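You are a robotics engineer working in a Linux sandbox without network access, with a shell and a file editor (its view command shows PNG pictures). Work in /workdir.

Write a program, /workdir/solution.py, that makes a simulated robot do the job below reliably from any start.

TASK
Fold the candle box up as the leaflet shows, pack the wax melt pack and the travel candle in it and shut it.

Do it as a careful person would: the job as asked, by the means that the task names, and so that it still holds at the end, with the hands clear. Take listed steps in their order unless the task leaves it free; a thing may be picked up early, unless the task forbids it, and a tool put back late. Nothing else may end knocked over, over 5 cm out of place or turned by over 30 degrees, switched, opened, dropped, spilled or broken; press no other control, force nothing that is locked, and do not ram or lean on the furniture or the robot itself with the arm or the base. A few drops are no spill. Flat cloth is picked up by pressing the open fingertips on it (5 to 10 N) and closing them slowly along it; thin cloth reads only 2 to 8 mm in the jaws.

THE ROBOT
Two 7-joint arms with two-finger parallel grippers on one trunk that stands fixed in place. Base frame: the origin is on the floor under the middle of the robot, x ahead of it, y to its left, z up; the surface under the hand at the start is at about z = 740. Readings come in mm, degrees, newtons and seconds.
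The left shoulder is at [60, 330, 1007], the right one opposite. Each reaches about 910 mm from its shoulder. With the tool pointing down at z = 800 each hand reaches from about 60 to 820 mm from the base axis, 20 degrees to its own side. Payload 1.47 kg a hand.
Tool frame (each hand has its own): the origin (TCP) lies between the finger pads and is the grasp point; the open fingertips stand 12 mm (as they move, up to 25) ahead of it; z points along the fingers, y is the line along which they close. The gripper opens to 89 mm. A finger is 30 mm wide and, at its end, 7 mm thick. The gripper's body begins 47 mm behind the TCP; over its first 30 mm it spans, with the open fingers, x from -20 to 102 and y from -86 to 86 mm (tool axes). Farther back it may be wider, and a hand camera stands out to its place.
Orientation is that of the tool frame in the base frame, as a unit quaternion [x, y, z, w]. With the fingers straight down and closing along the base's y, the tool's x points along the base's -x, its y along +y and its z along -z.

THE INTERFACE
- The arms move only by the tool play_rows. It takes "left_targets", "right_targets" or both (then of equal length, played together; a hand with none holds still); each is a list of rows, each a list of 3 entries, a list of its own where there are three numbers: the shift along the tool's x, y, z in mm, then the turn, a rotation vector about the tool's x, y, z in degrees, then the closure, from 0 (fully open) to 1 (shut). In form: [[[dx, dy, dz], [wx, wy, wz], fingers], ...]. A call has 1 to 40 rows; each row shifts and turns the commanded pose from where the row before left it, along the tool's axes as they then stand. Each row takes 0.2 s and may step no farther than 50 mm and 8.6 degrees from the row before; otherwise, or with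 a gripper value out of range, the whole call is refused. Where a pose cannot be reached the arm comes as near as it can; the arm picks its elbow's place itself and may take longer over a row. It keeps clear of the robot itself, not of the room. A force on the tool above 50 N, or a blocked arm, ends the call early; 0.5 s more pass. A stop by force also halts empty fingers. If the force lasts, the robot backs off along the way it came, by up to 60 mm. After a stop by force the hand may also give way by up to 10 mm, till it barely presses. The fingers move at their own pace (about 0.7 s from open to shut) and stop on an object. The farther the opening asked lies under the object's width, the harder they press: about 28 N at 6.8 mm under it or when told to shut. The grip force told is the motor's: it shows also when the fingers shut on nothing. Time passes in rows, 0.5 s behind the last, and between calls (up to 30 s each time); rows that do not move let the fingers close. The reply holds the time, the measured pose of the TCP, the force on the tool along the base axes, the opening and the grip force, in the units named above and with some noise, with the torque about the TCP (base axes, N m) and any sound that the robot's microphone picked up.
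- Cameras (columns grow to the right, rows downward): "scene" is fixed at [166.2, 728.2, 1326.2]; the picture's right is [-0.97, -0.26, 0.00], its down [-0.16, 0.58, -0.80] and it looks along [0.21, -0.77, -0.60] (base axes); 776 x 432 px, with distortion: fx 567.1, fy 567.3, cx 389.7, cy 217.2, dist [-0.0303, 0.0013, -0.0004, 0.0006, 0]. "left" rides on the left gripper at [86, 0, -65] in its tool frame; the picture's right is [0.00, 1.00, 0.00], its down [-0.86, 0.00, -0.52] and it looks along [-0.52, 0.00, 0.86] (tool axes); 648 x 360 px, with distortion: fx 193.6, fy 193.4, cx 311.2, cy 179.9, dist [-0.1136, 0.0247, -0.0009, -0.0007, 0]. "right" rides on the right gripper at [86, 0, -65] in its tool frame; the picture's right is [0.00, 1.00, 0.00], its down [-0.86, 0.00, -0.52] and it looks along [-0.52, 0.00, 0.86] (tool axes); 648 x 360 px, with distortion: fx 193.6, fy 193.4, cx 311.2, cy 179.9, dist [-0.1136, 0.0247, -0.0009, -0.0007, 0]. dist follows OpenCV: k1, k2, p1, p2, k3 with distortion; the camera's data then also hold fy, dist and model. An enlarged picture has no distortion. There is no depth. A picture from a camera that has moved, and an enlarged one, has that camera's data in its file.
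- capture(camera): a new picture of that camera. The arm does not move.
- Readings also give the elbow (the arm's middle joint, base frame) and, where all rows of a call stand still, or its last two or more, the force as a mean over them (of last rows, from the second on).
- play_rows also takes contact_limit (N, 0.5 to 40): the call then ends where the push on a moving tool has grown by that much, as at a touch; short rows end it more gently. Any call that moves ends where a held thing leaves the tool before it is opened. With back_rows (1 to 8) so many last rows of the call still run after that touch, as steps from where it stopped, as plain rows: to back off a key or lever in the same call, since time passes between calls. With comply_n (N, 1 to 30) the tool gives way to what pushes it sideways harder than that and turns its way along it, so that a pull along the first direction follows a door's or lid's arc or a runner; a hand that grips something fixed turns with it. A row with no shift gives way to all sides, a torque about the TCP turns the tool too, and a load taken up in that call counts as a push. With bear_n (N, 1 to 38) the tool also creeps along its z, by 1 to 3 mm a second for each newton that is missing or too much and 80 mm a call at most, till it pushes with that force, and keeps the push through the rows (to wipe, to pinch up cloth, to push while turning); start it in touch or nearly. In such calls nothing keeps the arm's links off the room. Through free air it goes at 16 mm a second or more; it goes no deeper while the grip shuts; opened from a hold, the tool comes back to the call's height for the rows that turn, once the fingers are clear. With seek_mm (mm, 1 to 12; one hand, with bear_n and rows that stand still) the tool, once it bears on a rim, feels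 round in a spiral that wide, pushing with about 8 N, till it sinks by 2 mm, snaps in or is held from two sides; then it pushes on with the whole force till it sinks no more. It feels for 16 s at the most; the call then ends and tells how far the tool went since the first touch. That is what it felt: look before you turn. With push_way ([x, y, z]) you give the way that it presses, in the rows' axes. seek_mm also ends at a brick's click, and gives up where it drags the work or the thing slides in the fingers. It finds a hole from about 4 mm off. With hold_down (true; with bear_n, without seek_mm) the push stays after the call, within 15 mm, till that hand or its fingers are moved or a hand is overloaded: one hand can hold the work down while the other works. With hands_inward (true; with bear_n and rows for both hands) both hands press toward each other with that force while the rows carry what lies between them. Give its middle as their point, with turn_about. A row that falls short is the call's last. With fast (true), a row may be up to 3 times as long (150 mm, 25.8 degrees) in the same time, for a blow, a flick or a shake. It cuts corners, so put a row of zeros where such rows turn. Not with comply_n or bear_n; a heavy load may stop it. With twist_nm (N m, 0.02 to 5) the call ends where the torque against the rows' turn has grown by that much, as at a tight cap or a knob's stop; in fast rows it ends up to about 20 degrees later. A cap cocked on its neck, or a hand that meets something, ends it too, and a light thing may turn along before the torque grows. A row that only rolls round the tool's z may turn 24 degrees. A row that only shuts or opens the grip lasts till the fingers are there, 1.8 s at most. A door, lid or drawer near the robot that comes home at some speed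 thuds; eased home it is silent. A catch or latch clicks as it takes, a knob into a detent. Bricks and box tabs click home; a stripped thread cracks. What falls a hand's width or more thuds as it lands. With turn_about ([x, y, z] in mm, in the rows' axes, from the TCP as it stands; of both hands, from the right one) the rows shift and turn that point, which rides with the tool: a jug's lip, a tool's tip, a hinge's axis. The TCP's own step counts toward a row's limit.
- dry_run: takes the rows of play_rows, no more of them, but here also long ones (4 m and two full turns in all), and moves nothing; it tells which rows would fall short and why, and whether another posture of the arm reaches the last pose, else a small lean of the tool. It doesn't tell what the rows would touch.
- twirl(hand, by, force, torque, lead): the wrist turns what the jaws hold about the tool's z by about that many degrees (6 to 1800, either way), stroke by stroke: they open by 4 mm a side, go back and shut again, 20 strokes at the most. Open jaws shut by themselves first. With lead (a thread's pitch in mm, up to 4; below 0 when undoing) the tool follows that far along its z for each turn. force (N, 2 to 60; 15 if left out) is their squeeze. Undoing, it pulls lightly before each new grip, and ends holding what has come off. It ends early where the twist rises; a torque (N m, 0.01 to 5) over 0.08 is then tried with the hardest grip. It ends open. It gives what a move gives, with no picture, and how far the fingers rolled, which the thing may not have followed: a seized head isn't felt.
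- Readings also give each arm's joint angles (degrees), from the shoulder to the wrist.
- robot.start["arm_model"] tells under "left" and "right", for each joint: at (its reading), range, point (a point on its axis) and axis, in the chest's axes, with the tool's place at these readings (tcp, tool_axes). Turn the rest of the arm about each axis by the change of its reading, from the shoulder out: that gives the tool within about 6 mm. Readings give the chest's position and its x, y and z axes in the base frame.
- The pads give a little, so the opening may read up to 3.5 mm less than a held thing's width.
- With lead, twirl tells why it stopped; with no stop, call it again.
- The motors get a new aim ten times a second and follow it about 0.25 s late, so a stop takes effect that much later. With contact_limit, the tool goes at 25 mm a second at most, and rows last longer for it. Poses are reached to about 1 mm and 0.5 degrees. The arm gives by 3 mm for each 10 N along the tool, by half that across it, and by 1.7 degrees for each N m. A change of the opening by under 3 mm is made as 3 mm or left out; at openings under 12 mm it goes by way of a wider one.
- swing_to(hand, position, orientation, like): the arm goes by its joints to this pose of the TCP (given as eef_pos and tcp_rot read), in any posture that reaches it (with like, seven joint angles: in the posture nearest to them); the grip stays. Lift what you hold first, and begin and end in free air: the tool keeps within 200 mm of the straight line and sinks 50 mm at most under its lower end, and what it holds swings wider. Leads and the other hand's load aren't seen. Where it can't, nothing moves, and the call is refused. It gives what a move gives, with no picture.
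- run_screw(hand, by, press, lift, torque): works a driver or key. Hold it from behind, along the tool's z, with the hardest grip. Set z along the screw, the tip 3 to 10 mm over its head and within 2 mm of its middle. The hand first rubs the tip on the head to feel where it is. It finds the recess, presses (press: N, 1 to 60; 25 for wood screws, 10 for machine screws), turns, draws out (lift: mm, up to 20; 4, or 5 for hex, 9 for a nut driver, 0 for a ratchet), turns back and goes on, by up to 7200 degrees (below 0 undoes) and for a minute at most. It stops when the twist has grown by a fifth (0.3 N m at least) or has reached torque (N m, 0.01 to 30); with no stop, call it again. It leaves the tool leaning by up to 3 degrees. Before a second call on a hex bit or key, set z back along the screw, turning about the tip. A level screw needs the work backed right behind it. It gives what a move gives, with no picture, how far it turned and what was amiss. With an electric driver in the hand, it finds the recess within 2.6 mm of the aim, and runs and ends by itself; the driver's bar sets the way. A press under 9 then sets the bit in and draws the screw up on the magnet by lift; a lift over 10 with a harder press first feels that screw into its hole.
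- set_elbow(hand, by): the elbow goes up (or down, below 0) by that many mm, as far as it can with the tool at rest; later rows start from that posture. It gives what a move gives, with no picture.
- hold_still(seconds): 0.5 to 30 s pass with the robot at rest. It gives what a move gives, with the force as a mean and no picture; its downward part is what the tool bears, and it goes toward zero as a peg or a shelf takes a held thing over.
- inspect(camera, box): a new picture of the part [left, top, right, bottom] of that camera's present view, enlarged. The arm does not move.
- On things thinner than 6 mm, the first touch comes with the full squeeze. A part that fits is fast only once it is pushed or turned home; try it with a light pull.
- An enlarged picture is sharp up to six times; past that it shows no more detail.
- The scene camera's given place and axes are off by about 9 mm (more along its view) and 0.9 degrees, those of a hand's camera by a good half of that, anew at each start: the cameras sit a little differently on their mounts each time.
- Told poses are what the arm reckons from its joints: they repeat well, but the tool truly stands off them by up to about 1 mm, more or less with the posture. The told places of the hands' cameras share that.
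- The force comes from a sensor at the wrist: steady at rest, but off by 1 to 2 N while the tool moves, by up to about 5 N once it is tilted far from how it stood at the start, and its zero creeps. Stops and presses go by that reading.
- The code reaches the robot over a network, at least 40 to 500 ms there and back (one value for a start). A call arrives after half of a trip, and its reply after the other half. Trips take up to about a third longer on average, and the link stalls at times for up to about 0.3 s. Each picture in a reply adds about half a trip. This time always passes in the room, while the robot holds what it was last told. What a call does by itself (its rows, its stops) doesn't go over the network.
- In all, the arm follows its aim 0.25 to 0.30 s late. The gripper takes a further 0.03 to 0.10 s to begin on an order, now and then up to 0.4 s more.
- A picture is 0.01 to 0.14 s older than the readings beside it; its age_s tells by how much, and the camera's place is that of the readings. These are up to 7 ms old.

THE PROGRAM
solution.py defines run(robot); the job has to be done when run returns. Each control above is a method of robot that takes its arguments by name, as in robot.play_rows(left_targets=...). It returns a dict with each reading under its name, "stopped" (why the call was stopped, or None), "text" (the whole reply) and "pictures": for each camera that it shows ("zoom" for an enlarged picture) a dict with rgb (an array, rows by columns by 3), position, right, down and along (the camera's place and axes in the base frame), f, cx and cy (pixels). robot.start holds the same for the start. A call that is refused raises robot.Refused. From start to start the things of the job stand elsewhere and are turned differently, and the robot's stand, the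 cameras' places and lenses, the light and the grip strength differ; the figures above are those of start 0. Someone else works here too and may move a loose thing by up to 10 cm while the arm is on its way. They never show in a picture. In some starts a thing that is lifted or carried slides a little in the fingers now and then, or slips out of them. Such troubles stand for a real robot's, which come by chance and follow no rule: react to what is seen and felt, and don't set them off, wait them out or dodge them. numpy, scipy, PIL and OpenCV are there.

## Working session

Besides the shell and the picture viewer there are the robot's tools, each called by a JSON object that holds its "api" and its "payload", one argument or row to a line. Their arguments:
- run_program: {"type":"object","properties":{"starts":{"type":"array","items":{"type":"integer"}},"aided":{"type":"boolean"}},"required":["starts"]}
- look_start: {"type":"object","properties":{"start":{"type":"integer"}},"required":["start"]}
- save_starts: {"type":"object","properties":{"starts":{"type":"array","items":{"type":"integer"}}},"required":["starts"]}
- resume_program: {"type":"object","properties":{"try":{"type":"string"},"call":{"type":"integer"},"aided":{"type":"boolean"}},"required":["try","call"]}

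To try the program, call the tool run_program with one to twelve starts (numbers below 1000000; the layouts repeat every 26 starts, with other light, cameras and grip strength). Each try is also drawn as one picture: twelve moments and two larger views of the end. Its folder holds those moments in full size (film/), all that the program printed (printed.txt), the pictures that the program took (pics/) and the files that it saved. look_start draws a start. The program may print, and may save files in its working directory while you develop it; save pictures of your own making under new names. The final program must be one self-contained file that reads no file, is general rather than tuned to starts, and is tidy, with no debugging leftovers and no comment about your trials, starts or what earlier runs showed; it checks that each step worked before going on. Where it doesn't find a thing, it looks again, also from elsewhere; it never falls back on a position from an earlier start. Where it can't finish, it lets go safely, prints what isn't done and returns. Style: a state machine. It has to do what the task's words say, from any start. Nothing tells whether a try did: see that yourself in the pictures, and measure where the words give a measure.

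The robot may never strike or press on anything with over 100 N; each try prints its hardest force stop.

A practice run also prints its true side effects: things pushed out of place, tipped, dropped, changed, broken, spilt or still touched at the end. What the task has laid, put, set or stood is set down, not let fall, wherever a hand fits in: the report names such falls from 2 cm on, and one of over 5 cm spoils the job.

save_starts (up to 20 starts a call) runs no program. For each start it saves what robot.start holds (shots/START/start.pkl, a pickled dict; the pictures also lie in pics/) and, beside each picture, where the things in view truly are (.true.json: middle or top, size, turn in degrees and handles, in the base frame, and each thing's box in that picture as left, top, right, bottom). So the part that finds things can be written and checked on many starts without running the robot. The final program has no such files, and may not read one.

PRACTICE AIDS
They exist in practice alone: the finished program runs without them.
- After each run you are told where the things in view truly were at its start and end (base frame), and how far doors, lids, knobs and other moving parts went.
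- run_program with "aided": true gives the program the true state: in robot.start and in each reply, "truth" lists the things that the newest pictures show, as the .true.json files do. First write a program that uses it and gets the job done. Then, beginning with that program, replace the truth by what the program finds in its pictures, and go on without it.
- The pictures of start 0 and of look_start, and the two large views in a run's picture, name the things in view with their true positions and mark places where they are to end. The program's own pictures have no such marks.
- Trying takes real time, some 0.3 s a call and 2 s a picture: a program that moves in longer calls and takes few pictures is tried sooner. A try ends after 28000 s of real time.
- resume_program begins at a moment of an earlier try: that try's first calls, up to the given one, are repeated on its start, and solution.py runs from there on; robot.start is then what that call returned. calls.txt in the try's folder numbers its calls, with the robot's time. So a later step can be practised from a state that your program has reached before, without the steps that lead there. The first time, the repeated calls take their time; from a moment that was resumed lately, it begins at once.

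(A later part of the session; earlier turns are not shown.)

```bash
cd /workdir; cat -n src/p1_base.py
```

```text
     1	"""Folds the candle box, packs the wax melt pack and the travel candle in it and shuts it.
     2	
     3	The job is a state machine (class Job). Every state looks first, acts, and checks what it did.
     4	Motions are written in the box frame: origin in the middle of the box floor on the table,
     5	+Y toward the lid, +X toward the side that is nearer to the robot, z up. The "front" hand works
     6	at the front wall, the "rear" hand at the lid. Lengths are in mm, angles in degrees, forces in N.
     7	"""
     8	import copy
     9	import re
    10	from collections import Counter, namedtuple
    11	from itertools import product
    12	
    13	import cv2
    14	import numpy as np
    15	from scipy.spatial.transform import Rotation
    16	
    17	TABLE = 740.0
    18	X, Y, UP = np.eye(3)
    19	
    20	
    21	class Failed(Exception):
    22	    """A step did not work."""
    23	
    24	
    25	# ---------------------------------------------------------------------------- geometry
    26	
    27	def vec(*values):
    28	    return np.array(values, float)
    29	
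    30	
    31	def sind(angle):
    32	    return np.sin(np.radians(angle))
    33	
    34	
    35	def cosd(angle):
    36	    return np.cos(np.radians(angle))
    37	
    38	
    39	def turn(axis, angle):
    40	    """The rotation about a unit axis."""
    41	    return cv2.Rodrigues(np.radians(angle) * np.asarray(axis, float))[0]
    42	
    43	
    44	def rotation_between(start, end):
    45	    """The rotation vector that takes one frame to another, in the first one's axes."""
    46	    return Rotation.from_matrix(start.T @ end).as_rotvec(degrees=True)
    47	
    48	
    49	def frame(z, x):
    50	    z = z / np.linalg.norm(z)
    51	    x = x - z * (x @ z)
    52	    x = x / np.linalg.norm(x)
    53	    return np.column_stack([x, np.cross(z, x), z])
    54	
    55	
    56	def cuboid(low, high):
    57	    return np.array(list(product(*zip(low, high))), float)
    58	
    59	
    60	# ---------------------------------------------------------------------------- arms and grippers
    61	
    62	OPEN = 88.8
    63	PAD_HALF_WIDTH = 15.0
    64	PAD_THICKNESS = 6.5
    65	GRIPPER_SOLIDS = [cuboid((-24, -56, z - 28), (36, 56, z)) for z in range(-44, -200, -28)] + [
    66	    cuboid((30, -22, -104), (114, 22, -60)), cuboid((-58, -22, -124), (-24, 22, -76))]
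    67	
    68	Way = namedtuple("Way", "position axes closure")
    69	
    70	
    71	def tool(camera, lean=0.0, toward=0.0):
    72	    """Fingers down, the camera at one azimuth, the wrist leant toward another."""
    73	    upright = frame(-UP, vec(cosd(camera), sind(camera), 0))
    74	    return turn((-sind(toward), cosd(toward), 0), lean) @ upright
    75	
    76	
    77	def tip_depth(width):
    78	    """How far the fingertips stand ahead of the TCP at this opening."""
    79	    return np.sqrt(55.0 ** 2 - (width / 2 - 8.9) ** 2) - 29.8
    80	
    81	
    82	def closure(width):
    83	    return float(np.clip(1 - width / OPEN, 0, 1))
    84	
    85	
    86	def divide(start, end, count):
    87	    """So many even steps from one waypoint to the next."""
    88	    spin = np.radians(rotation_between(start.axes, end.axes))
    89	    return [Way(start.position + share * (end.position - start.position),
    90	                start.axes @ cv2.Rodrigues(share * spin)[0], end.closure)
    91	            for share in np.arange(1, count + 1) / count]
    92	
    93	
    94	def steps_needed(start, end, step):
    95	    shift = np.linalg.norm(end.position - start.position)
    96	    spin = rotation_between(start.axes, end.axes)
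    97	    most = 23.0 if shift < 0.01 and np.linalg.norm(spin[:2]) < 0.01 else 8.0
    98	    return int(np.ceil(max(shift / step, np.linalg.norm(spin) / most, 0.5) - 1e-6))
    99	
   100	
   101	class Chain:
   102	    """An arm's kinematics, for choosing postures that later rows can follow."""
   103	
   104	    def __init__(self, start, name):
   105	        model = start["arm_model"][name]
   106	        chest, axes = np.array(start["chest position"]), np.array(start["chest axes"]).T
   107	        self.outward = 1 if name == "left" else -1
   108	        self.home = np.array(model["at"])
   109	        self.low, self.high = np.array(model["range"]).T
   110	        self.points = np.array(model["point"]) @ axes.T + chest
   111	        self.axes = np.array(model["axis"]) @ axes.T
   112	        self.axes /= np.linalg.norm(self.axes, axis=1, keepdims=True)
   113	        self.tcp = axes @ model["tcp"] + chest
   114	        self.tool = Rotation.from_matrix(axes @ np.array(model["tool_axes"]).T).as_matrix()
   115	        self.elbow_room = np.inf
   116	
   117	    def forward(self, joints):
   118	        """The tool's position and axes, and each joint's point and axis."""
   119	        spin, shift = np.eye(3), np.zeros(3)
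   120	        points, axes = np.empty((7, 3)), np.empty((7, 3))
   121	        for i, angle in enumerate(joints - self.home):
   122	            points[i], axes[i] = spin @ self.points[i] + shift, spin @ self.axes[i]
   123	            spin = spin @ turn(self.axes[i], angle)
   124	            shift = points[i] - spin @ self.points[i]
   125	        return spin @ self.tcp + shift, spin @ self.tool, points, axes
   126	
   127	    def solve(self, way, joints):
   128	        """The joints at a waypoint, found by the least motion from these; None if out of reach."""
   129	        for _ in range(30):
   130	            position, axes, points, joint_axes = self.forward(joints)
   131	            spin = axes @ np.radians(rotation_between(axes, way.axes))
   132	            error = np.r_[(way.position - position) / 300, spin]
   133	            size = np.linalg.norm(error)
   134	            if size < 1e-3:
   135	                return joints
   136	            jacobian = np.vstack([np.cross(joint_axes, position - points).T / 300, joint_axes.T])
   137	            damped = jacobian @ jacobian.T + 1e-4 * np.eye(6)
   138	            change = jacobian.T @ np.linalg.solve(damped, error * min(1, 0.3 / size))
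   139	            joints = joints + np.degrees(change)
   140	        return None
   141	
   142	    def strain(self, joints):
   143	        """Grows near joint limits, with a straight wrist and with an elbow low or far out."""
   144	        _, _, points, axes = self.forward(joints)
   145	        margin = np.minimum(joints - self.low, self.high - joints)
   146	        forearm = self.outward * points[3, 1] + 85 * abs(axes[3, 1]) + 55
   147	        return ((np.maximum(0, 30 - margin) ** 2).sum() / 100 + 1000 * (margin.min() < 3)
   148	                + max(0, 38 - abs(joints[5])) ** 2 / 50
   149	                + max(0, 1270 - points[3, 2]) ** 2 / 3000
   150	                + max(0, forearm - self.elbow_room) ** 2 / 50)
   151	
   152	    def path_strain(self, joints, ways):
   153	        """The worst strain on following the waypoints by rows, from this posture at the first."""
   154	        worst, here = self.strain(joints), ways[0]
   155	        for way in ways[1:]:
   156	            count = steps_needed(here, way, 20.0)
   157	            if count < 2:
   158	                continue
   159	            for row in divide(here, way, (count + 2) // 3):
   160	                joints = self.solve(row, joints)
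   161	                if joints is None:
   162	                    return np.inf
   163	                worst = max(worst, self.strain(joints))
   164	            here = way
   165	        return worst
   166	
   167	    def postures(self, way):
   168	        offset = way.position - self.points[0]
   169	        bearing = -self.outward * np.degrees(np.arctan2(offset[1], offset[0]))
   170	        found = []
   171	        for swivel, wrist, roll in product((-60, -30, 0, 30, 60), (-60, 0, 60), (-120, 0, 120)):
   172	            joints = self.solve(way, vec(bearing + swivel, 10, -swivel, 110, wrist, 60, roll))
   173	            if joints is None:
   174	                continue
   175	            joints = (joints + 180) % 360 - 180
   176	            if (np.all((joints > self.low) & (joints < self.high))
   177	                    and all(np.abs(joints - other).max() > 8 for other in found)):
   178	                found.append(joints)
   179	        return found
   180	
   181	
   182	class Hand:
   183	    """One hand: its readings, its last waypoint (aim) and those expected after each approach (plans)."""
   184	
   185	    def __init__(self, name, readings):
   186	        self.name, self.readings = name, readings
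   187	        self.chain = Chain(readings, name)
   188	        self.aim = Way(self.position, self.axes, closure(self.width))
   189	        self.plans = []
   190	
   191	    def read(self, key):
   192	        return np.array(self.readings[f"{self.name}_{key}"], float)
   193	
   194	    position = property(lambda self: self.read("eef_pos"))
   195	    axes = property(lambda self: Rotation.from_quat(self.read("tcp_rot")).as_matrix())
   196	    force = property(lambda self: self.read("contact_force"))
   197	    width = property(lambda self: float(self.read("grip_width")))
   198	    joints = property(lambda self: self.read("joint angles"))
   199	
   200	    def aim_where_it_is(self):
   201	        self.aim = Way(self.position, self.axes, self.aim.closure)
   202	
   203	    def shifted(self, shift=(0, 0, 0), width=None):
   204	        """The present aim, shifted along the base axes."""
   205	        return Way(self.aim.position + shift, self.aim.axes,
   206	                   self.aim.closure if width is None else closure(width))
   207	
   208	    def better_postures(self, ways):
   209	        """Postures at the first waypoint that suit the rest better than the present one; best first."""
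   210	        chain, joints = self.chain, self.joints
   211	        staying = chain.path_strain(joints, [self.aim, *ways])
   212	        if staying < 6:
   213	            return []
   214	        choices = [(chain.path_strain(posture, ways) + np.abs(posture - joints).sum() / 300, list(posture))
   215	                   for posture in chain.postures(ways[0])]
   216	        return [posture for strain, posture in sorted(choices)[:3] if strain + 2 < staying]
   217	
   218	    def solids(self):
   219	        """Convex hulls of the gripper's body and the forearm, which may hide things."""
   220	        position, axes = self.position, self.axes
   221	        links = [*self.chain.forward(self.joints)[2][3:6], position - 230 * axes[:, 2]]
   222	        block = cuboid((-48,) * 3, (48,) * 3)
   223	        return ([position + solid @ axes.T for solid in GRIPPER_SOLIDS]
   224	                + [point + block for a, b in zip(links, links[1:]) for point in np.linspace(a, b, 5)])
   225	
   226	
   227	class Body:
   228	    """Moves both hands through waypoints given in the base frame."""
   229	
   230	    def __init__(self, robot):
   231	        self.robot = robot
   232	        self.readings = dict(robot.start)
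   233	        self.left, self.right = self.hands = [Hand(n, self.readings) for n in ("left", "right")]
   234	
   235	    def call(self, control, **arguments):
   236	        try:
   237	            reply = getattr(self.robot, control)(**arguments)
   238	        except self.robot.Refused as refusal:
   239	            raise Failed(f"{control} was refused: {refusal}") from None
   240	        self.readings.update(reply)
   241	        return reply
   242	
   243	    def require(self, fine, trouble):
   244	        if not fine:
   245	            raise Failed(trouble)
   246	
   247	    def wait(self, seconds):
   248	        self.call("hold_still", seconds=seconds)
   249	
   250	    def move(self, hand, *ways, **options):
   251	        return self.play({hand: ways}, **options)
   252	
   253	    def play(self, paths, step=35.0, **options):
   254	        """Plays equally long lists of waypoints together; returns the last reply."""
   255	        hands, legs = list(paths), list(zip(*paths.values()))
   256	        for _ in range(12):
   257	            rows, last = [], [hand.aim for hand in hands]
   258	            for leg in legs:
   259	                count = max(steps_needed(a, b, step) for a, b in zip(last, leg))
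   260	                rows += zip(*(divide(a, b, count) for a, b in zip(last, leg)))
   261	                last = leg
   262	            reply = self.play_rows(hands, rows[:40], options)
   263	            stop, done = reply["stopped"], 40
   264	            if stop and "left the tool" in stop:
   265	                row = re.search(r"row (\d+)", stop)
   266	                done = int(row.group(1)) - 1 if row else 0
   267	            elif stop and "as was asked" in stop:
   268	                return reply
   269	            elif stop:
   270	                raise Failed(stop)
   271	            legs = rows[done:]
   272	            if not legs:
   273	                return reply
   274	        raise Failed("the move was interrupted again and again")
   275	
   276	    def play_rows(self, hands, rows, options):
   277	        targets = {}
   278	        for hand, ways in zip(hands, zip(*rows)):
   279	            targets[hand.name + "_targets"] = [
   280	                [(a.axes.T @ (b.position - a.position)).tolist(),
   281	                 rotation_between(a.axes, b.axes).tolist(), b.closure]
   282	                for a, b in zip((hand.aim, *ways), ways)]
   283	        reply = self.call("play_rows", **targets, **options)
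   284	        misses = re.findall(r"short by ([\d.]+) mm and ([\d.]+) degrees", reply["text"])
   285	        for hand, way in zip(hands, rows[-1]):
   286	            hand.aim = way
   287	            if reply["stopped"] or misses:
   288	                hand.aim_where_it_is()
   289	            elif "bear_n" in options:
   290	                hand.aim = way._replace(position=hand.position)
   291	        if any(float(mm) > 4 or float(degrees) > 4 for mm, degrees in misses):
   292	            raise Failed("a pose was out of reach")
   293	        return reply
   294	
   295	    def bear(self, hand, force, direction, seconds=2.0, stay=False, shift=(0, 0, 0)):
   296	        """Pushes along a direction of the base frame; with stay, till the hand is next moved."""
   297	        way = hand.aim.axes.T @ direction / np.linalg.norm(direction)
   298	        keep = {"hold_down": True} if stay else {}
   299	        return self.move(hand, *[hand.shifted(shift)] * round(seconds / 0.2), step=3, bear_n=force,
   300	                         push_way=way.tolist(), **keep)
   301	
   302	    def rise(self, height, *hands):
   303	        """Lifts hands straight up into free air, where aim and pose agree again."""
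   304	        self.play({hand: [hand.shifted(UP * max(0, TABLE + height - hand.aim.position[2]))] * 2
   305	                   for hand in hands})
   306	        for hand in hands:
   307	            if (np.linalg.norm(hand.position - hand.aim.position) > 1.5
   308	                    or np.linalg.norm(rotation_between(hand.axes, hand.aim.axes)) > 1):
   309	                hand.aim_where_it_is()
   310	
   311	    def approach(self, hovers):
   312	        """Takes hands to waypoints in free air, in postures fit for what is to follow."""
   313	        for hand, hover in hovers.items():
   314	            postures = hand.better_postures([hover, *(hand.plans.pop(0) if hand.plans else ())])
   315	            for other in set(hovers) - {hand}:
   316	                self.give_way(other, hover.position, 220 if postures else 100)
   317	            if postures:
   318	                self.swing(hand, hover, postures)
   319	        self.play({hand: [hover] for hand, hover in hovers.items()}, step=45.0)
   320	
   321	    def give_way(self, hand, spot, room):
   322	        """Moves a hand toward its own side till it is so far from a spot."""
   323	        offset = hand.aim.position - spot
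   324	        if np.linalg.norm(offset) < room:
   325	            aside = hand.chain.outward * np.sqrt(room ** 2 - offset[0] ** 2 - offset[2] ** 2)
   326	            self.move(hand, hand.shifted((aside - offset[1]) * Y), step=45.0)
   327	
   328	    def swing(self, hand, way, postures):
   329	        """Goes by the joints into the first of these postures to which the robot finds a way."""
   330	        for posture in postures:
   331	            try:
   332	                self.call("swing_to", hand=hand.name, position=way.position.tolist(), like=posture,
   333	                          orientation=Rotation.from_matrix(way.axes).as_quat().tolist())
   334	            except Failed:
   335	                continue
   336	            hand.aim = way._replace(closure=hand.aim.closure)
   337	            if np.linalg.norm(hand.position - way.position) > 5:
   338	                hand.aim_where_it_is()
   339	                raise Failed("the arm did not reach its posture")
   340	            return
```

```bash
cd /workdir; cat -n src/p3_job.py | sed -n 1,400p
```

```text
     1	
     2	
     3	# ---------------------------------------------------------------------------- the workbench
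     4	
     5	class Bench(Body):
     6	    """The hands at the box: keeps track of it and turns box-frame places into waypoints."""
     7	
     8	    def __init__(self, robot):
     9	        super().__init__(robot)
    10	        self.cameras = {}
    11	        self.box = dict.fromkeys([*HINGES, "rise", "pitch"], 0.0)
    12	        self.front, self.rear = self.hands
    13	        self.items = {}
    14	        self.edge = self.middle = self.region = None
    15	
    16	    def to_base(self, point):
    17	        return vec(self.box["x"], self.box["y"], TABLE) + box_axes(self.box) @ point
    18	
    19	    def to_box(self, point):
    20	        return box_axes(self.box).T @ (point - self.to_base((0, 0, 0)))
    21	
    22	    def along(self, *direction):
    23	        return box_axes(self.box) @ direction
    24	
    25	    def way(self, point, axes, width, offset=None):
    26	        """The waypoint that has a point of the tool (else its tip's middle) at a point of the box."""
    27	        offset = (0, 0, tip_depth(width)) if offset is None else offset
    28	        return Way(self.to_base(point - axes @ offset),
    29	                   box_axes(self.box) @ axes * (1, self.box["mirror"], 1), closure(width))
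    30	
    31	    def pad_way(self, point, axes, width, side, x=0.0):
    32	        """Likewise for the tip of the pad that lies toward one side."""
    33	        return self.way(point, axes, width, (x, np.sign(axes[:, 1] @ side) * width / 2, tip_depth(width)))
    34	
    35	    def pivoted(self, way, point, axis, angle):
    36	        """A waypoint turned about a line of the box frame."""
    37	        axes, centre = box_axes(self.box), self.to_base(point)
    38	        spin = axes @ turn(axis, angle) @ axes.T
    39	        return Way(centre + spin @ (way.position - centre), spin @ way.axes, way.closure)
    40	
    41	    def tip(self, hand, x=0.0):
    42	        return self.to_box(hand.position + hand.axes @ (x, 0, tip_depth(hand.width)))
    43	
    44	    def push(self, hand):
    45	        """The force that the hand exerts, in the box frame."""
    46	        return -box_axes(self.box).T @ hand.force
    47	
    48	    def view(self, hand, picture):
    49	        if hand not in self.cameras:
    50	            self.cameras[hand] = Camera(picture)
    51	        return View(self.cameras[hand], picture, self.left.solids() + self.right.solids())
    52	
    53	    def look(self, *hands):
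    54	        return [self.view(hand, self.call("capture", camera=hand.name)["pictures"][hand.name])
    55	                for hand in hands or self.hands]
    56	
    57	    def step_back(self):
    58	        """Lifts the hands that are in free air, for another view."""
    59	        free = [hand for hand in self.hands if hand.position[2] > TABLE + 85]
    60	        if free:
    61	            self.play({hand: [hand.shifted(50 * UP)] for hand in free})
    62	
    63	    def locate(self, *forms, **loose):
    64	        """Measures the box's place and the hinges named, which may be off by the degrees given.
    65	
    66	        Of the forms given, it takes the one that matches best.
    67	        """
    68	        guesses = [{**self.box, **form} for form in forms] or [self.box]
    69	        folded = [key for key in HINGES if any(guess[key] > 3 for guess in guesses)]
    70	        spread = {"x": 12, "y": 12, "yaw": 6, "pitch": 0.3, "rise": 0.5, **dict.fromkeys(folded, 2.5), **loose}
    71	        steps = {"x": 32, "y": 32, "yaw": 12, **{key: off for key, off in loose.items() if off > 5}}
    72	        for _ in range(3):
    73	            views = self.look()
    74	            fit, guess = max(((fit_box(views, start, spread), guess) for guess in guesses
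    75	                              for start in (guess, match_box(views, guess, steps))),
    76	                             key=lambda pair: pair[0].agreement.sum(axis=0) @ (3, -1))
    77	            self.last = fit
    78	            matched, telling = fit.agreement.sum(axis=0)
    79	            if matched > 0.6 * telling and max(fit.doubt[key] for key in ("x", "y", "yaw")) < 1:
    80	                self.box = {**guess, **{key: fit.box[key] for key in ("x", "y", "yaw", *loose)}}
    81	                return views
    82	            self.step_back()
    83	        raise Failed("the box was not to be made out")
    84	
    85	    def end_of(self, hand):
    86	        """The sign of Y on the side from which a hand comes."""
    87	        return -1 if hand is self.front else 1
    88	
    89	    def side_hands(self, y):
    90	        """The hands for the near and the far side of a box at this y; the far one has less far to reach."""
    91	        return self.hands[::-1] if y > 0 else self.hands
    92	
    93	    def clear_stretch(self):
    94	        """A y at which a finger has room beside the far edge."""
    95	        things = [self.to_box(corner)[:2] for item, place in self.items.values()
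    96	                  for corner in placed(item.shape, place)]
    97	
    98	        def room(y):
    99	            return min([40] + [np.linalg.norm(thing - (-122, y)) for thing in things]) - abs(y - 5) / 20
   100	        return max(range(-40, 46, 5), key=room)
   101	
   102	    def work_place(self, best, nearest_edge, half_width):
   103	        """Where to work on the box: between the cloths, at the best x that edge and items allow."""
   104	        mirror = self.box["mirror"]
   105	        nearest_item = min((placed(item.shape, place)[:, 0].min() for item, place in self.items.values()),
   106	                           default=self.edge + 250)
   107	        return {"x": max(self.edge + nearest_edge, min(best, nearest_item - half_width - 10)),
   108	                "y": self.middle + 45 * mirror, "yaw": 90.0 + 90 * mirror}
   109	
   110	    def hold(self, hand, point, axes, force, height=2 * HALF):
   111	        """Keeps a point pressed down with the shut fingers, and looks whether it is the right one."""
   112	        self.move(hand, *(self.way((*point, height + z), axes, 0) for z in (55, 20, 9, 4)))
   113	        self.bear(hand, force, -UP, stay=True)
   114	        self.require(self.push(hand)[2] < -force / 2, "the holding hand found nothing to press on")
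   115	        self.locate()
   116	        self.require(np.linalg.norm(self.tip(hand)[:2] - point) < 12, "the box has moved")
   117	
   118	    def stand_on(self, hand, force, sideways):
   119	        """Keeps a hand pressed down, its arm eased till it pushes sideways only as much as given."""
   120	        self.bear(hand, force, -UP, stay=True)
   121	        for _ in range(4):
   122	            excess = self.push(hand)[:2] - sideways
   123	            if np.linalg.norm(excess) < 1.5:
   124	                break
   125	            self.bear(hand, force, -UP, 1.0, stay=True, shift=self.along(*-excess / 1.2, 0))
   126	
   127	    def pinch(self, hand, way, thickness=2 * HALF):
   128	        """Shuts the fingers and makes sure of what is between them."""
   129	        self.move(hand, way._replace(closure=1.0))
   130	        self.check_pinch(hand, thickness)
   131	
   132	    def check_pinch(self, hand, thickness=2 * HALF):
   133	        self.require(thickness - 1.5 < hand.width < thickness + 2,
   134	                     f"the {hand.name} hand's fingers are {hand.width:.1f} mm apart, not {thickness:.1f}")
   135	
   136	    def feel(self, hand, way_at, depth, direction, force, stiffness):
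   137	        """Goes deeper or back along a line till the hand pushes with about this force."""
   138	        idle = self.push(hand) @ direction
   139	        for _ in range(6):
   140	            self.move(hand, *[way_at(depth)] * 2, step=4)
   141	            missing = force - (self.push(hand) @ direction - idle)
   142	            if abs(missing) < 1.2:
   143	                return depth
   144	            depth += np.clip(missing / stiffness, -4, 4)
   145	        raise Failed("the finger did not find its touch")
   146	
   147	    def let_go(self):
   148	        """Sets down what is held, opens the fingers and takes both hands away, upward."""
   149	        for hand in self.hands:
   150	            hand.aim_where_it_is()
   151	            try:
   152	                if hand.width > 40 and closure(hand.width) < hand.aim.closure - 0.02:
   153	                    self.move(hand, hand.shifted(-70 * UP), contact_limit=3, step=4)
   154	                if hand.position[2] < TABLE + 200:
   155	                    width = min(hand.width + 12, OPEN) if hand.width > 1 else 0
   156	                    self.move(hand, *[hand.shifted(width=width)] * 3)
   157	                    self.move(hand, hand.shifted(-45 * hand.axes[:, 2]), step=12)
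   158	                self.rise(180, hand)
   159	            except Failed as trouble:
   160	                print(f"The {hand.name} hand could not draw back fully: {trouble}.")
   161	
   162	
   163	def lid_frame(back, lid=0.0):
   164	    """The lid's hinge, the direction along the lid and its inner face's normal."""
   165	    angle = back + lid
   166	    return (vec(0, FLOOR_Y + WALL * cosd(back), HALF + WALL * sind(back)),
   167	            vec(0, cosd(angle), sind(angle)), vec(0, -sind(angle), cosd(angle)))
   168	
   169	
   170	def lid_point(back, lid, x, along, inward):
   171	    hinge, direction, normal = lid_frame(back, lid)
   172	    return hinge + x * X + along * direction + inward * normal
   173	
   174	
   175	# ---------------------------------------------------------------------------- the job
   176	
   177	class Job(Bench):
   178	    """The states: each is a method that returns the name of the next one."""
   179	
   180	    TRIES = 4
   181	    AFTER_TROUBLE = {"fold_front_wall": "check_front_wall", "tuck_wings": "check_lid",
   182	                     "tuck_flap": "check_lid", "press_lid": "check_lid"}
   183	
   184	    def run(self, state="survey"):
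   185	        tries = Counter()
   186	        while state != "done":
   187	            tries[state] += 1
   188	            if tries[state] > self.TRIES * (3 if state.startswith("check") else 1):
   189	                print(f"Not done: {state.replace('_', ' ')} and the steps after it.")
   190	                return
   191	            try:
   192	                if state != "survey":
   193	                    Rehearsal(self).plan(state)
   194	                state = getattr(self, state)()
   195	            except Failed as trouble:
   196	                print(f"{state}: {trouble}.")
   197	                self.let_go()
   198	                state = self.AFTER_TROUBLE.get(state, state)
   199	        print("The box is folded, packed and shut.")
   200	
   201	    # -- finding things
   202	
   203	    def survey(self):
   204	        """Finds the blank and the items, and from the blank's views how the cameras sit."""
   205	        pictures = self.readings.get("pictures") or {}
   206	        at_start = all(hand.name in pictures for hand in self.hands)
   207	        sights = [[self.view(hand, pictures[hand.name]) for hand in self.hands] if at_start else self.look()]
   208	        for swivel in (175, 270, 175, 90, 175, 270):
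   209	            match, x, y, _ = find_blank(sights[-1])
   210	            self.spread_hands(*((x, y) if match > 0.4 else (440, 60)), swivel)
   211	            sights = sights[-2:] + [self.look()]
   212	            if len(sights) == 3 and swivel == 270 and self.calibrate(sum(sights, [])):
   213	                break
   214	        else:
   215	            raise Failed("the blank was not found")
   216	        views = sum(sights, [])
   217	        mirror = self.box["mirror"] = 1 if cosd(self.box["yaw"]) < 0 else -1
   218	        self.front, self.rear = self.hands[::mirror]
   219	        self.edge, right, left = work_area(views, self.box)
   220	        self.middle = (left + right) / 2
   221	        self.right.chain.elbow_room = 530 - self.middle
   222	        x, y = PLAN[..., 0], PLAN[..., 1]
   223	        self.region = (x > self.edge) & (x < self.edge + 400) & (y > right - 80) & (y < left + 100)
   224	        for item in (WAX, CANDLE):
   225	            place = find_item(item, views, self.region)
   226	            if place:
   227	                self.items[item.name] = item, place
   228	        return "crease_near_side"
   229	
   230	    def spread_hands(self, x, y, swivel):
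   231	        """Poses both hands over a spot, their cameras turned so far from the robot by way of inboard."""
   232	        ahead, apart, height = {90: (0, 190, 260), 175: (45, 165, 220), 270: (0, 120, 160)}[swivel]
   233	        self.approach({hand: Way(vec(max(x, 420) + ahead, min(y, 90) + side * apart, TABLE + height),
   234	                                 tool(180 + side * swivel), 0.0)
   235	                       for hand, side in zip(self.hands, (1, -1))})
   236	
   237	    def calibrate(self, views):
   238	        """Fits the blank and both cameras' mounts to views of it; tells whether they all agree."""
   239	        cameras = list(self.cameras.values())
   240	        for camera in cameras:
   241	            camera.error[:] = 0
   242	        match, x, y, yaw = find_blank(views)
   243	        guess = {**self.box, "x": x, "y": y, "yaw": yaw, "mirror": 1}
   244	        fit = fit_box(views, guess, {"x": 20, "y": 20, "yaw": 6}, cameras, (14, 12, 9, 6, 4, 3, 3))
   245	        self.box = fit.box
   246	        return match > 0.3 and len(fit.agreement) > 4 and all(a > 0.6 * b for a, b in fit.agreement)
   247	
   248	    # -- leaflet, step 2: the sides
   249	
   250	    def crease_near_side(self):
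   251	        """Holds the near side flat and lifts the rest, so that the side then stands off the table."""
   252	        holder, hand = self.side_hands(self.box["y"])
   253	        y, upright, axes = self.clear_stretch(), tool(90 * self.end_of(holder)), tool(90 * self.end_of(hand), 4, 180)
   254	        self.approach({holder: self.way((88, y, 110), upright, 0), hand: self.way((-85, y, 110), axes, 70)})
   255	        self.locate(near=8)
   256	        self.hold(holder, (88, y), upright, 25)
   257	        self.box.update(rise=max(self.box["near"], 0), near=0.0)
   258	        for _ in range(3):
   259	            self.lift_far_edge(hand, axes, y)
   260	            self.box["rise"] = 12.0
   261	            self.locate(rise=8)
   262	            if self.box["rise"] > 7:
   263	                self.rise(100, holder)
   264	                self.box.update(near=self.box["rise"], rise=0.0)
   265	                return "fold_near_side"
   266	        self.box.update(near=self.box["rise"], rise=0.0)
   267	        raise Failed("the blank's far edge slid off the finger")
   268	
   269	    def lift_far_edge(self, hand, axes, y):
   270	        """Presses a pad against the far edge and takes it along, upward, by friction."""
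   271	        length = 2 * FLOOR_X + SIDE
   272	
   273	        def at(radius, height, angle=0.0):
   274	            point = (FLOOR_X - radius * cosd(angle), y, height + radius * sind(angle))
   275	            return self.pad_way(point, axes, 70, -X)
   276	        low = max(self.box["rise"] - 1.0, 0) if self.box["rise"] > 2 else 0
   277	        self.move(hand, *(at(length + 8, z, low) for z in (45, 15, 6, 6)))
   278	        height = 0 if low else -self.feel(hand, lambda depth: at(length + 8, -depth), -1, -UP, 2.5, 3.3)
   279	        radius = length - self.feel(hand, lambda depth: at(length - depth, height, low), 4, X, 7.5, 1.3)
   280	        self.move(hand, *(at(radius, height, angle) for angle in np.linspace(low, 36, 12)))
   281	        self.wait(1.5)
   282	        self.move(hand, *(at(radius, height, angle) for angle in (32, 28, 24, 20)),
   283	                  at(length + 18, height, 20), self.way((-90, y, 135), axes, 70))
   284	
   285	    def fold_near_side(self):
   286	        self.fold_side("near", 1, *self.side_hands(self.box["y"]), 0)
   287	        return "crease_far_side"
   288	
   289	    def crease_far_side(self):
   290	        """Slides the blank by its near wall into free room, then lifts it off the held far side."""
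   291	        goal = self.work_place(400, 90, 112)
   292	        hand, holder = self.side_hands(goal["y"])
   293	        end = self.end_of(holder)
   294	        holding, spot = tool(90 * end, 30, 180), (-86, 25 * end)
   295	
   296	        def wall(height, width):
   297	            lean = 90 - self.box["near"] - 2
   298	            point = vec(FLOOR_X, -10 * end, HALF) + height * vec(sind(lean), 0, cosd(lean))
   299	            return self.way(point, tool(-90 * end, lean, 0), width)
   300	        self.approach({hand: wall(100, 30), holder: self.way((-70, 110 * end, 130), tool(90 * end, 10, 180), 0)})
   301	        self.locate()
   302	        self.move(hand, wall(70, 30), wall(45, 30), wall(30, 30), wall(17, 30))
   303	        self.pinch(hand, hand.aim)
   304	        self.box.update(goal)
   305	        self.play({hand: divide(hand.aim, wall(17, 0), 16),
   306	                   holder: divide(holder.aim, self.way((-85, 60 * end, 110), tool(90 * end, 25, 180), 0), 16)})
   307	        self.check_pinch(hand)
   308	        self.locate()
   309	        self.hold(holder, spot, holding, 22)
   310	        grip = hand.aim
   311	
   312	        def lifted(*angles):
   313	            return [self.pivoted(grip, (-FLOOR_X, 0, HALF), -Y, angle) for angle in angles]
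   314	        self.move(hand, *lifted(*range(4, 39, 2)))
   315	        self.wait(2)
   316	        self.check_pinch(hand)
   317	        self.move(hand, *lifted(*range(34, 13, -4)))
   318	        self.move(holder, self.way((-85, 40 * end, 100), holding, 0))
   319	        self.rise(100, holder)
   320	        self.move(hand, *lifted(10, 6, 3, 0), *[grip._replace(closure=closure(30))] * 2, wall(100, 30))
   321	        self.box["far"] = 15.0
   322	        return "fold_far_side"
   323	
   324	    def fold_far_side(self):
   325	        holder, hand = self.side_hands(self.work_place(400, 90, 112)["y"])
   326	        self.fold_side("far", -1, hand, holder, self.clear_stretch())
   327	        return "fold_front_ears"
   328	
   329	    def fold_side(self, name, side, hand, holder, y):
   330	        """Runs a slanted pad under the side's edge and folds it well past upright, as it springs back."""
   331	        outward, slant, width, bite = side * X, 30, 22, 11
   332	        end = self.end_of(hand)
   333	        axes, holding = tool(90 * end, slant, 90 - 90 * side), tool(-90 * end, 15, 90 + 90 * side)
   334	        ramp = -axes[:, 2]
   335	        lowest = 1 + PAD_THICKNESS * sind(slant)
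   336	
   337	        def beside(height):
   338	            return self.pad_way((side * (FLOOR_X + SIDE + 7), y, height), axes, width, outward)
   339	
   340	        def under(angle):
   341	            across = cosd(angle) * outward + sind(angle) * UP
   342	            edge = (vec(side * FLOOR_X, y, HALF) + SIDE * across
   343	                    + HALF * (sind(angle) * outward - cosd(angle) * UP))
   344	            if angle < 90 - slant:
   345	                return self.pad_way(edge - ramp * min(bite, (edge[2] - lowest) / cosd(slant)), axes, width, outward)
   346	            return self.pad_way(edge - bite * across, axes, width, outward)
   347	        spot = (-side * 32, y - end * 10)
   348	        self.approach({hand: beside(100), holder: self.way((*spot, 100), holding, 0)})
   349	        self.locate(**{name: 8})
   350	        self.hold(holder, spot, holding, 30)
   351	        self.move(hand, beside(55), beside(20), beside(10), beside(lowest))
   352	        self.move(hand, *map(under, np.linspace(12, 133, 28)), step=5)
   353	        self.wait(9)
   354	        self.move(hand, *map(under, np.linspace(133, 62, 10)))
   355	        self.move(hand, hand.shifted(self.along(*25 * ramp)))
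   356	        self.rise(110, hand, holder)
   357	        self.box[name] = 77.0
   358	        self.locate(**{name: 12})
   359	        self.require(self.box[name] > 65, f"the {name} side stands at only {self.box[name]:.0f} degrees")
   360	
   361	    # -- leaflet, step 3: the ears
   362	
   363	    def fold_front_ears(self):
   364	        self.fold_ears("front", -1, self.front, self.rear)
   365	        return "fold_back_ears"
   366	
   367	    def fold_back_ears(self):
   368	        self.fold_ears("back", 1, self.rear, self.front)
   369	        return "fold_front_wall"
   370	
   371	    def fold_ears(self, name, end, hand, holder):
   372	        """Pinches each ear from above and turns it about its hinge."""
   373	        holding, spot = tool(-90 * end, 10, -90 * end), (0, -end * 128)
   374	
   375	        def ear(side, angle, width, height=20, out=0):
   376	            across = cosd(angle) * end * Y - sind(angle) * side * X
   377	            point = vec(side * (FLOOR_X + out), end * EAR_Y, height) + 32 * across
   378	            return self.way(point, frame(-UP, side * across), width)
   379	        self.approach({holder: self.way((*spot, 110), holding, 0), hand: ear(1, 0, 30, 110)})
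   380	        self.locate()
   381	        self.hold(holder, spot, holding, 18)
   382	        for wall, side in (("near", 1), ("far", -1)):
   383	            if self.box[f"{wall} {name} ear"] > 45:
   384	                continue
   385	            self.move(hand, *(ear(side, 0, 30, height, 6) for height in (90, 55, 40, 28, 20)))
   386	            self.pinch(hand, ear(side, 0, 0))
   387	            self.move(hand, *(ear(side, angle, 0) for angle in np.linspace(0, 142, 20)[1:]))
   388	            self.wait(5)
   389	            self.check_pinch(hand)
   390	            self.box[f"{wall} {name} ear"] = 83.0
   391	            self.move(hand, *(ear(side, angle, 0) for angle in np.linspace(142, 80, 9)[1:]),
   392	                      *[ear(side, 80, 24)] * 3, ear(side, 80, 24, 90))
   393	        self.rise(110, holder)
   394	
   395	    # -- leaflet, steps 4 and 5: the front wall, rolled in over the ears
   396	
   397	    def fold_front_wall(self):
   398	        """Raises the front flap with a finger, rolls it over the ears and presses its tabs home."""
   399	        front, rear = self.front, self.rear
   400	        gripping, x = tool(90, 18, 90), -33
```

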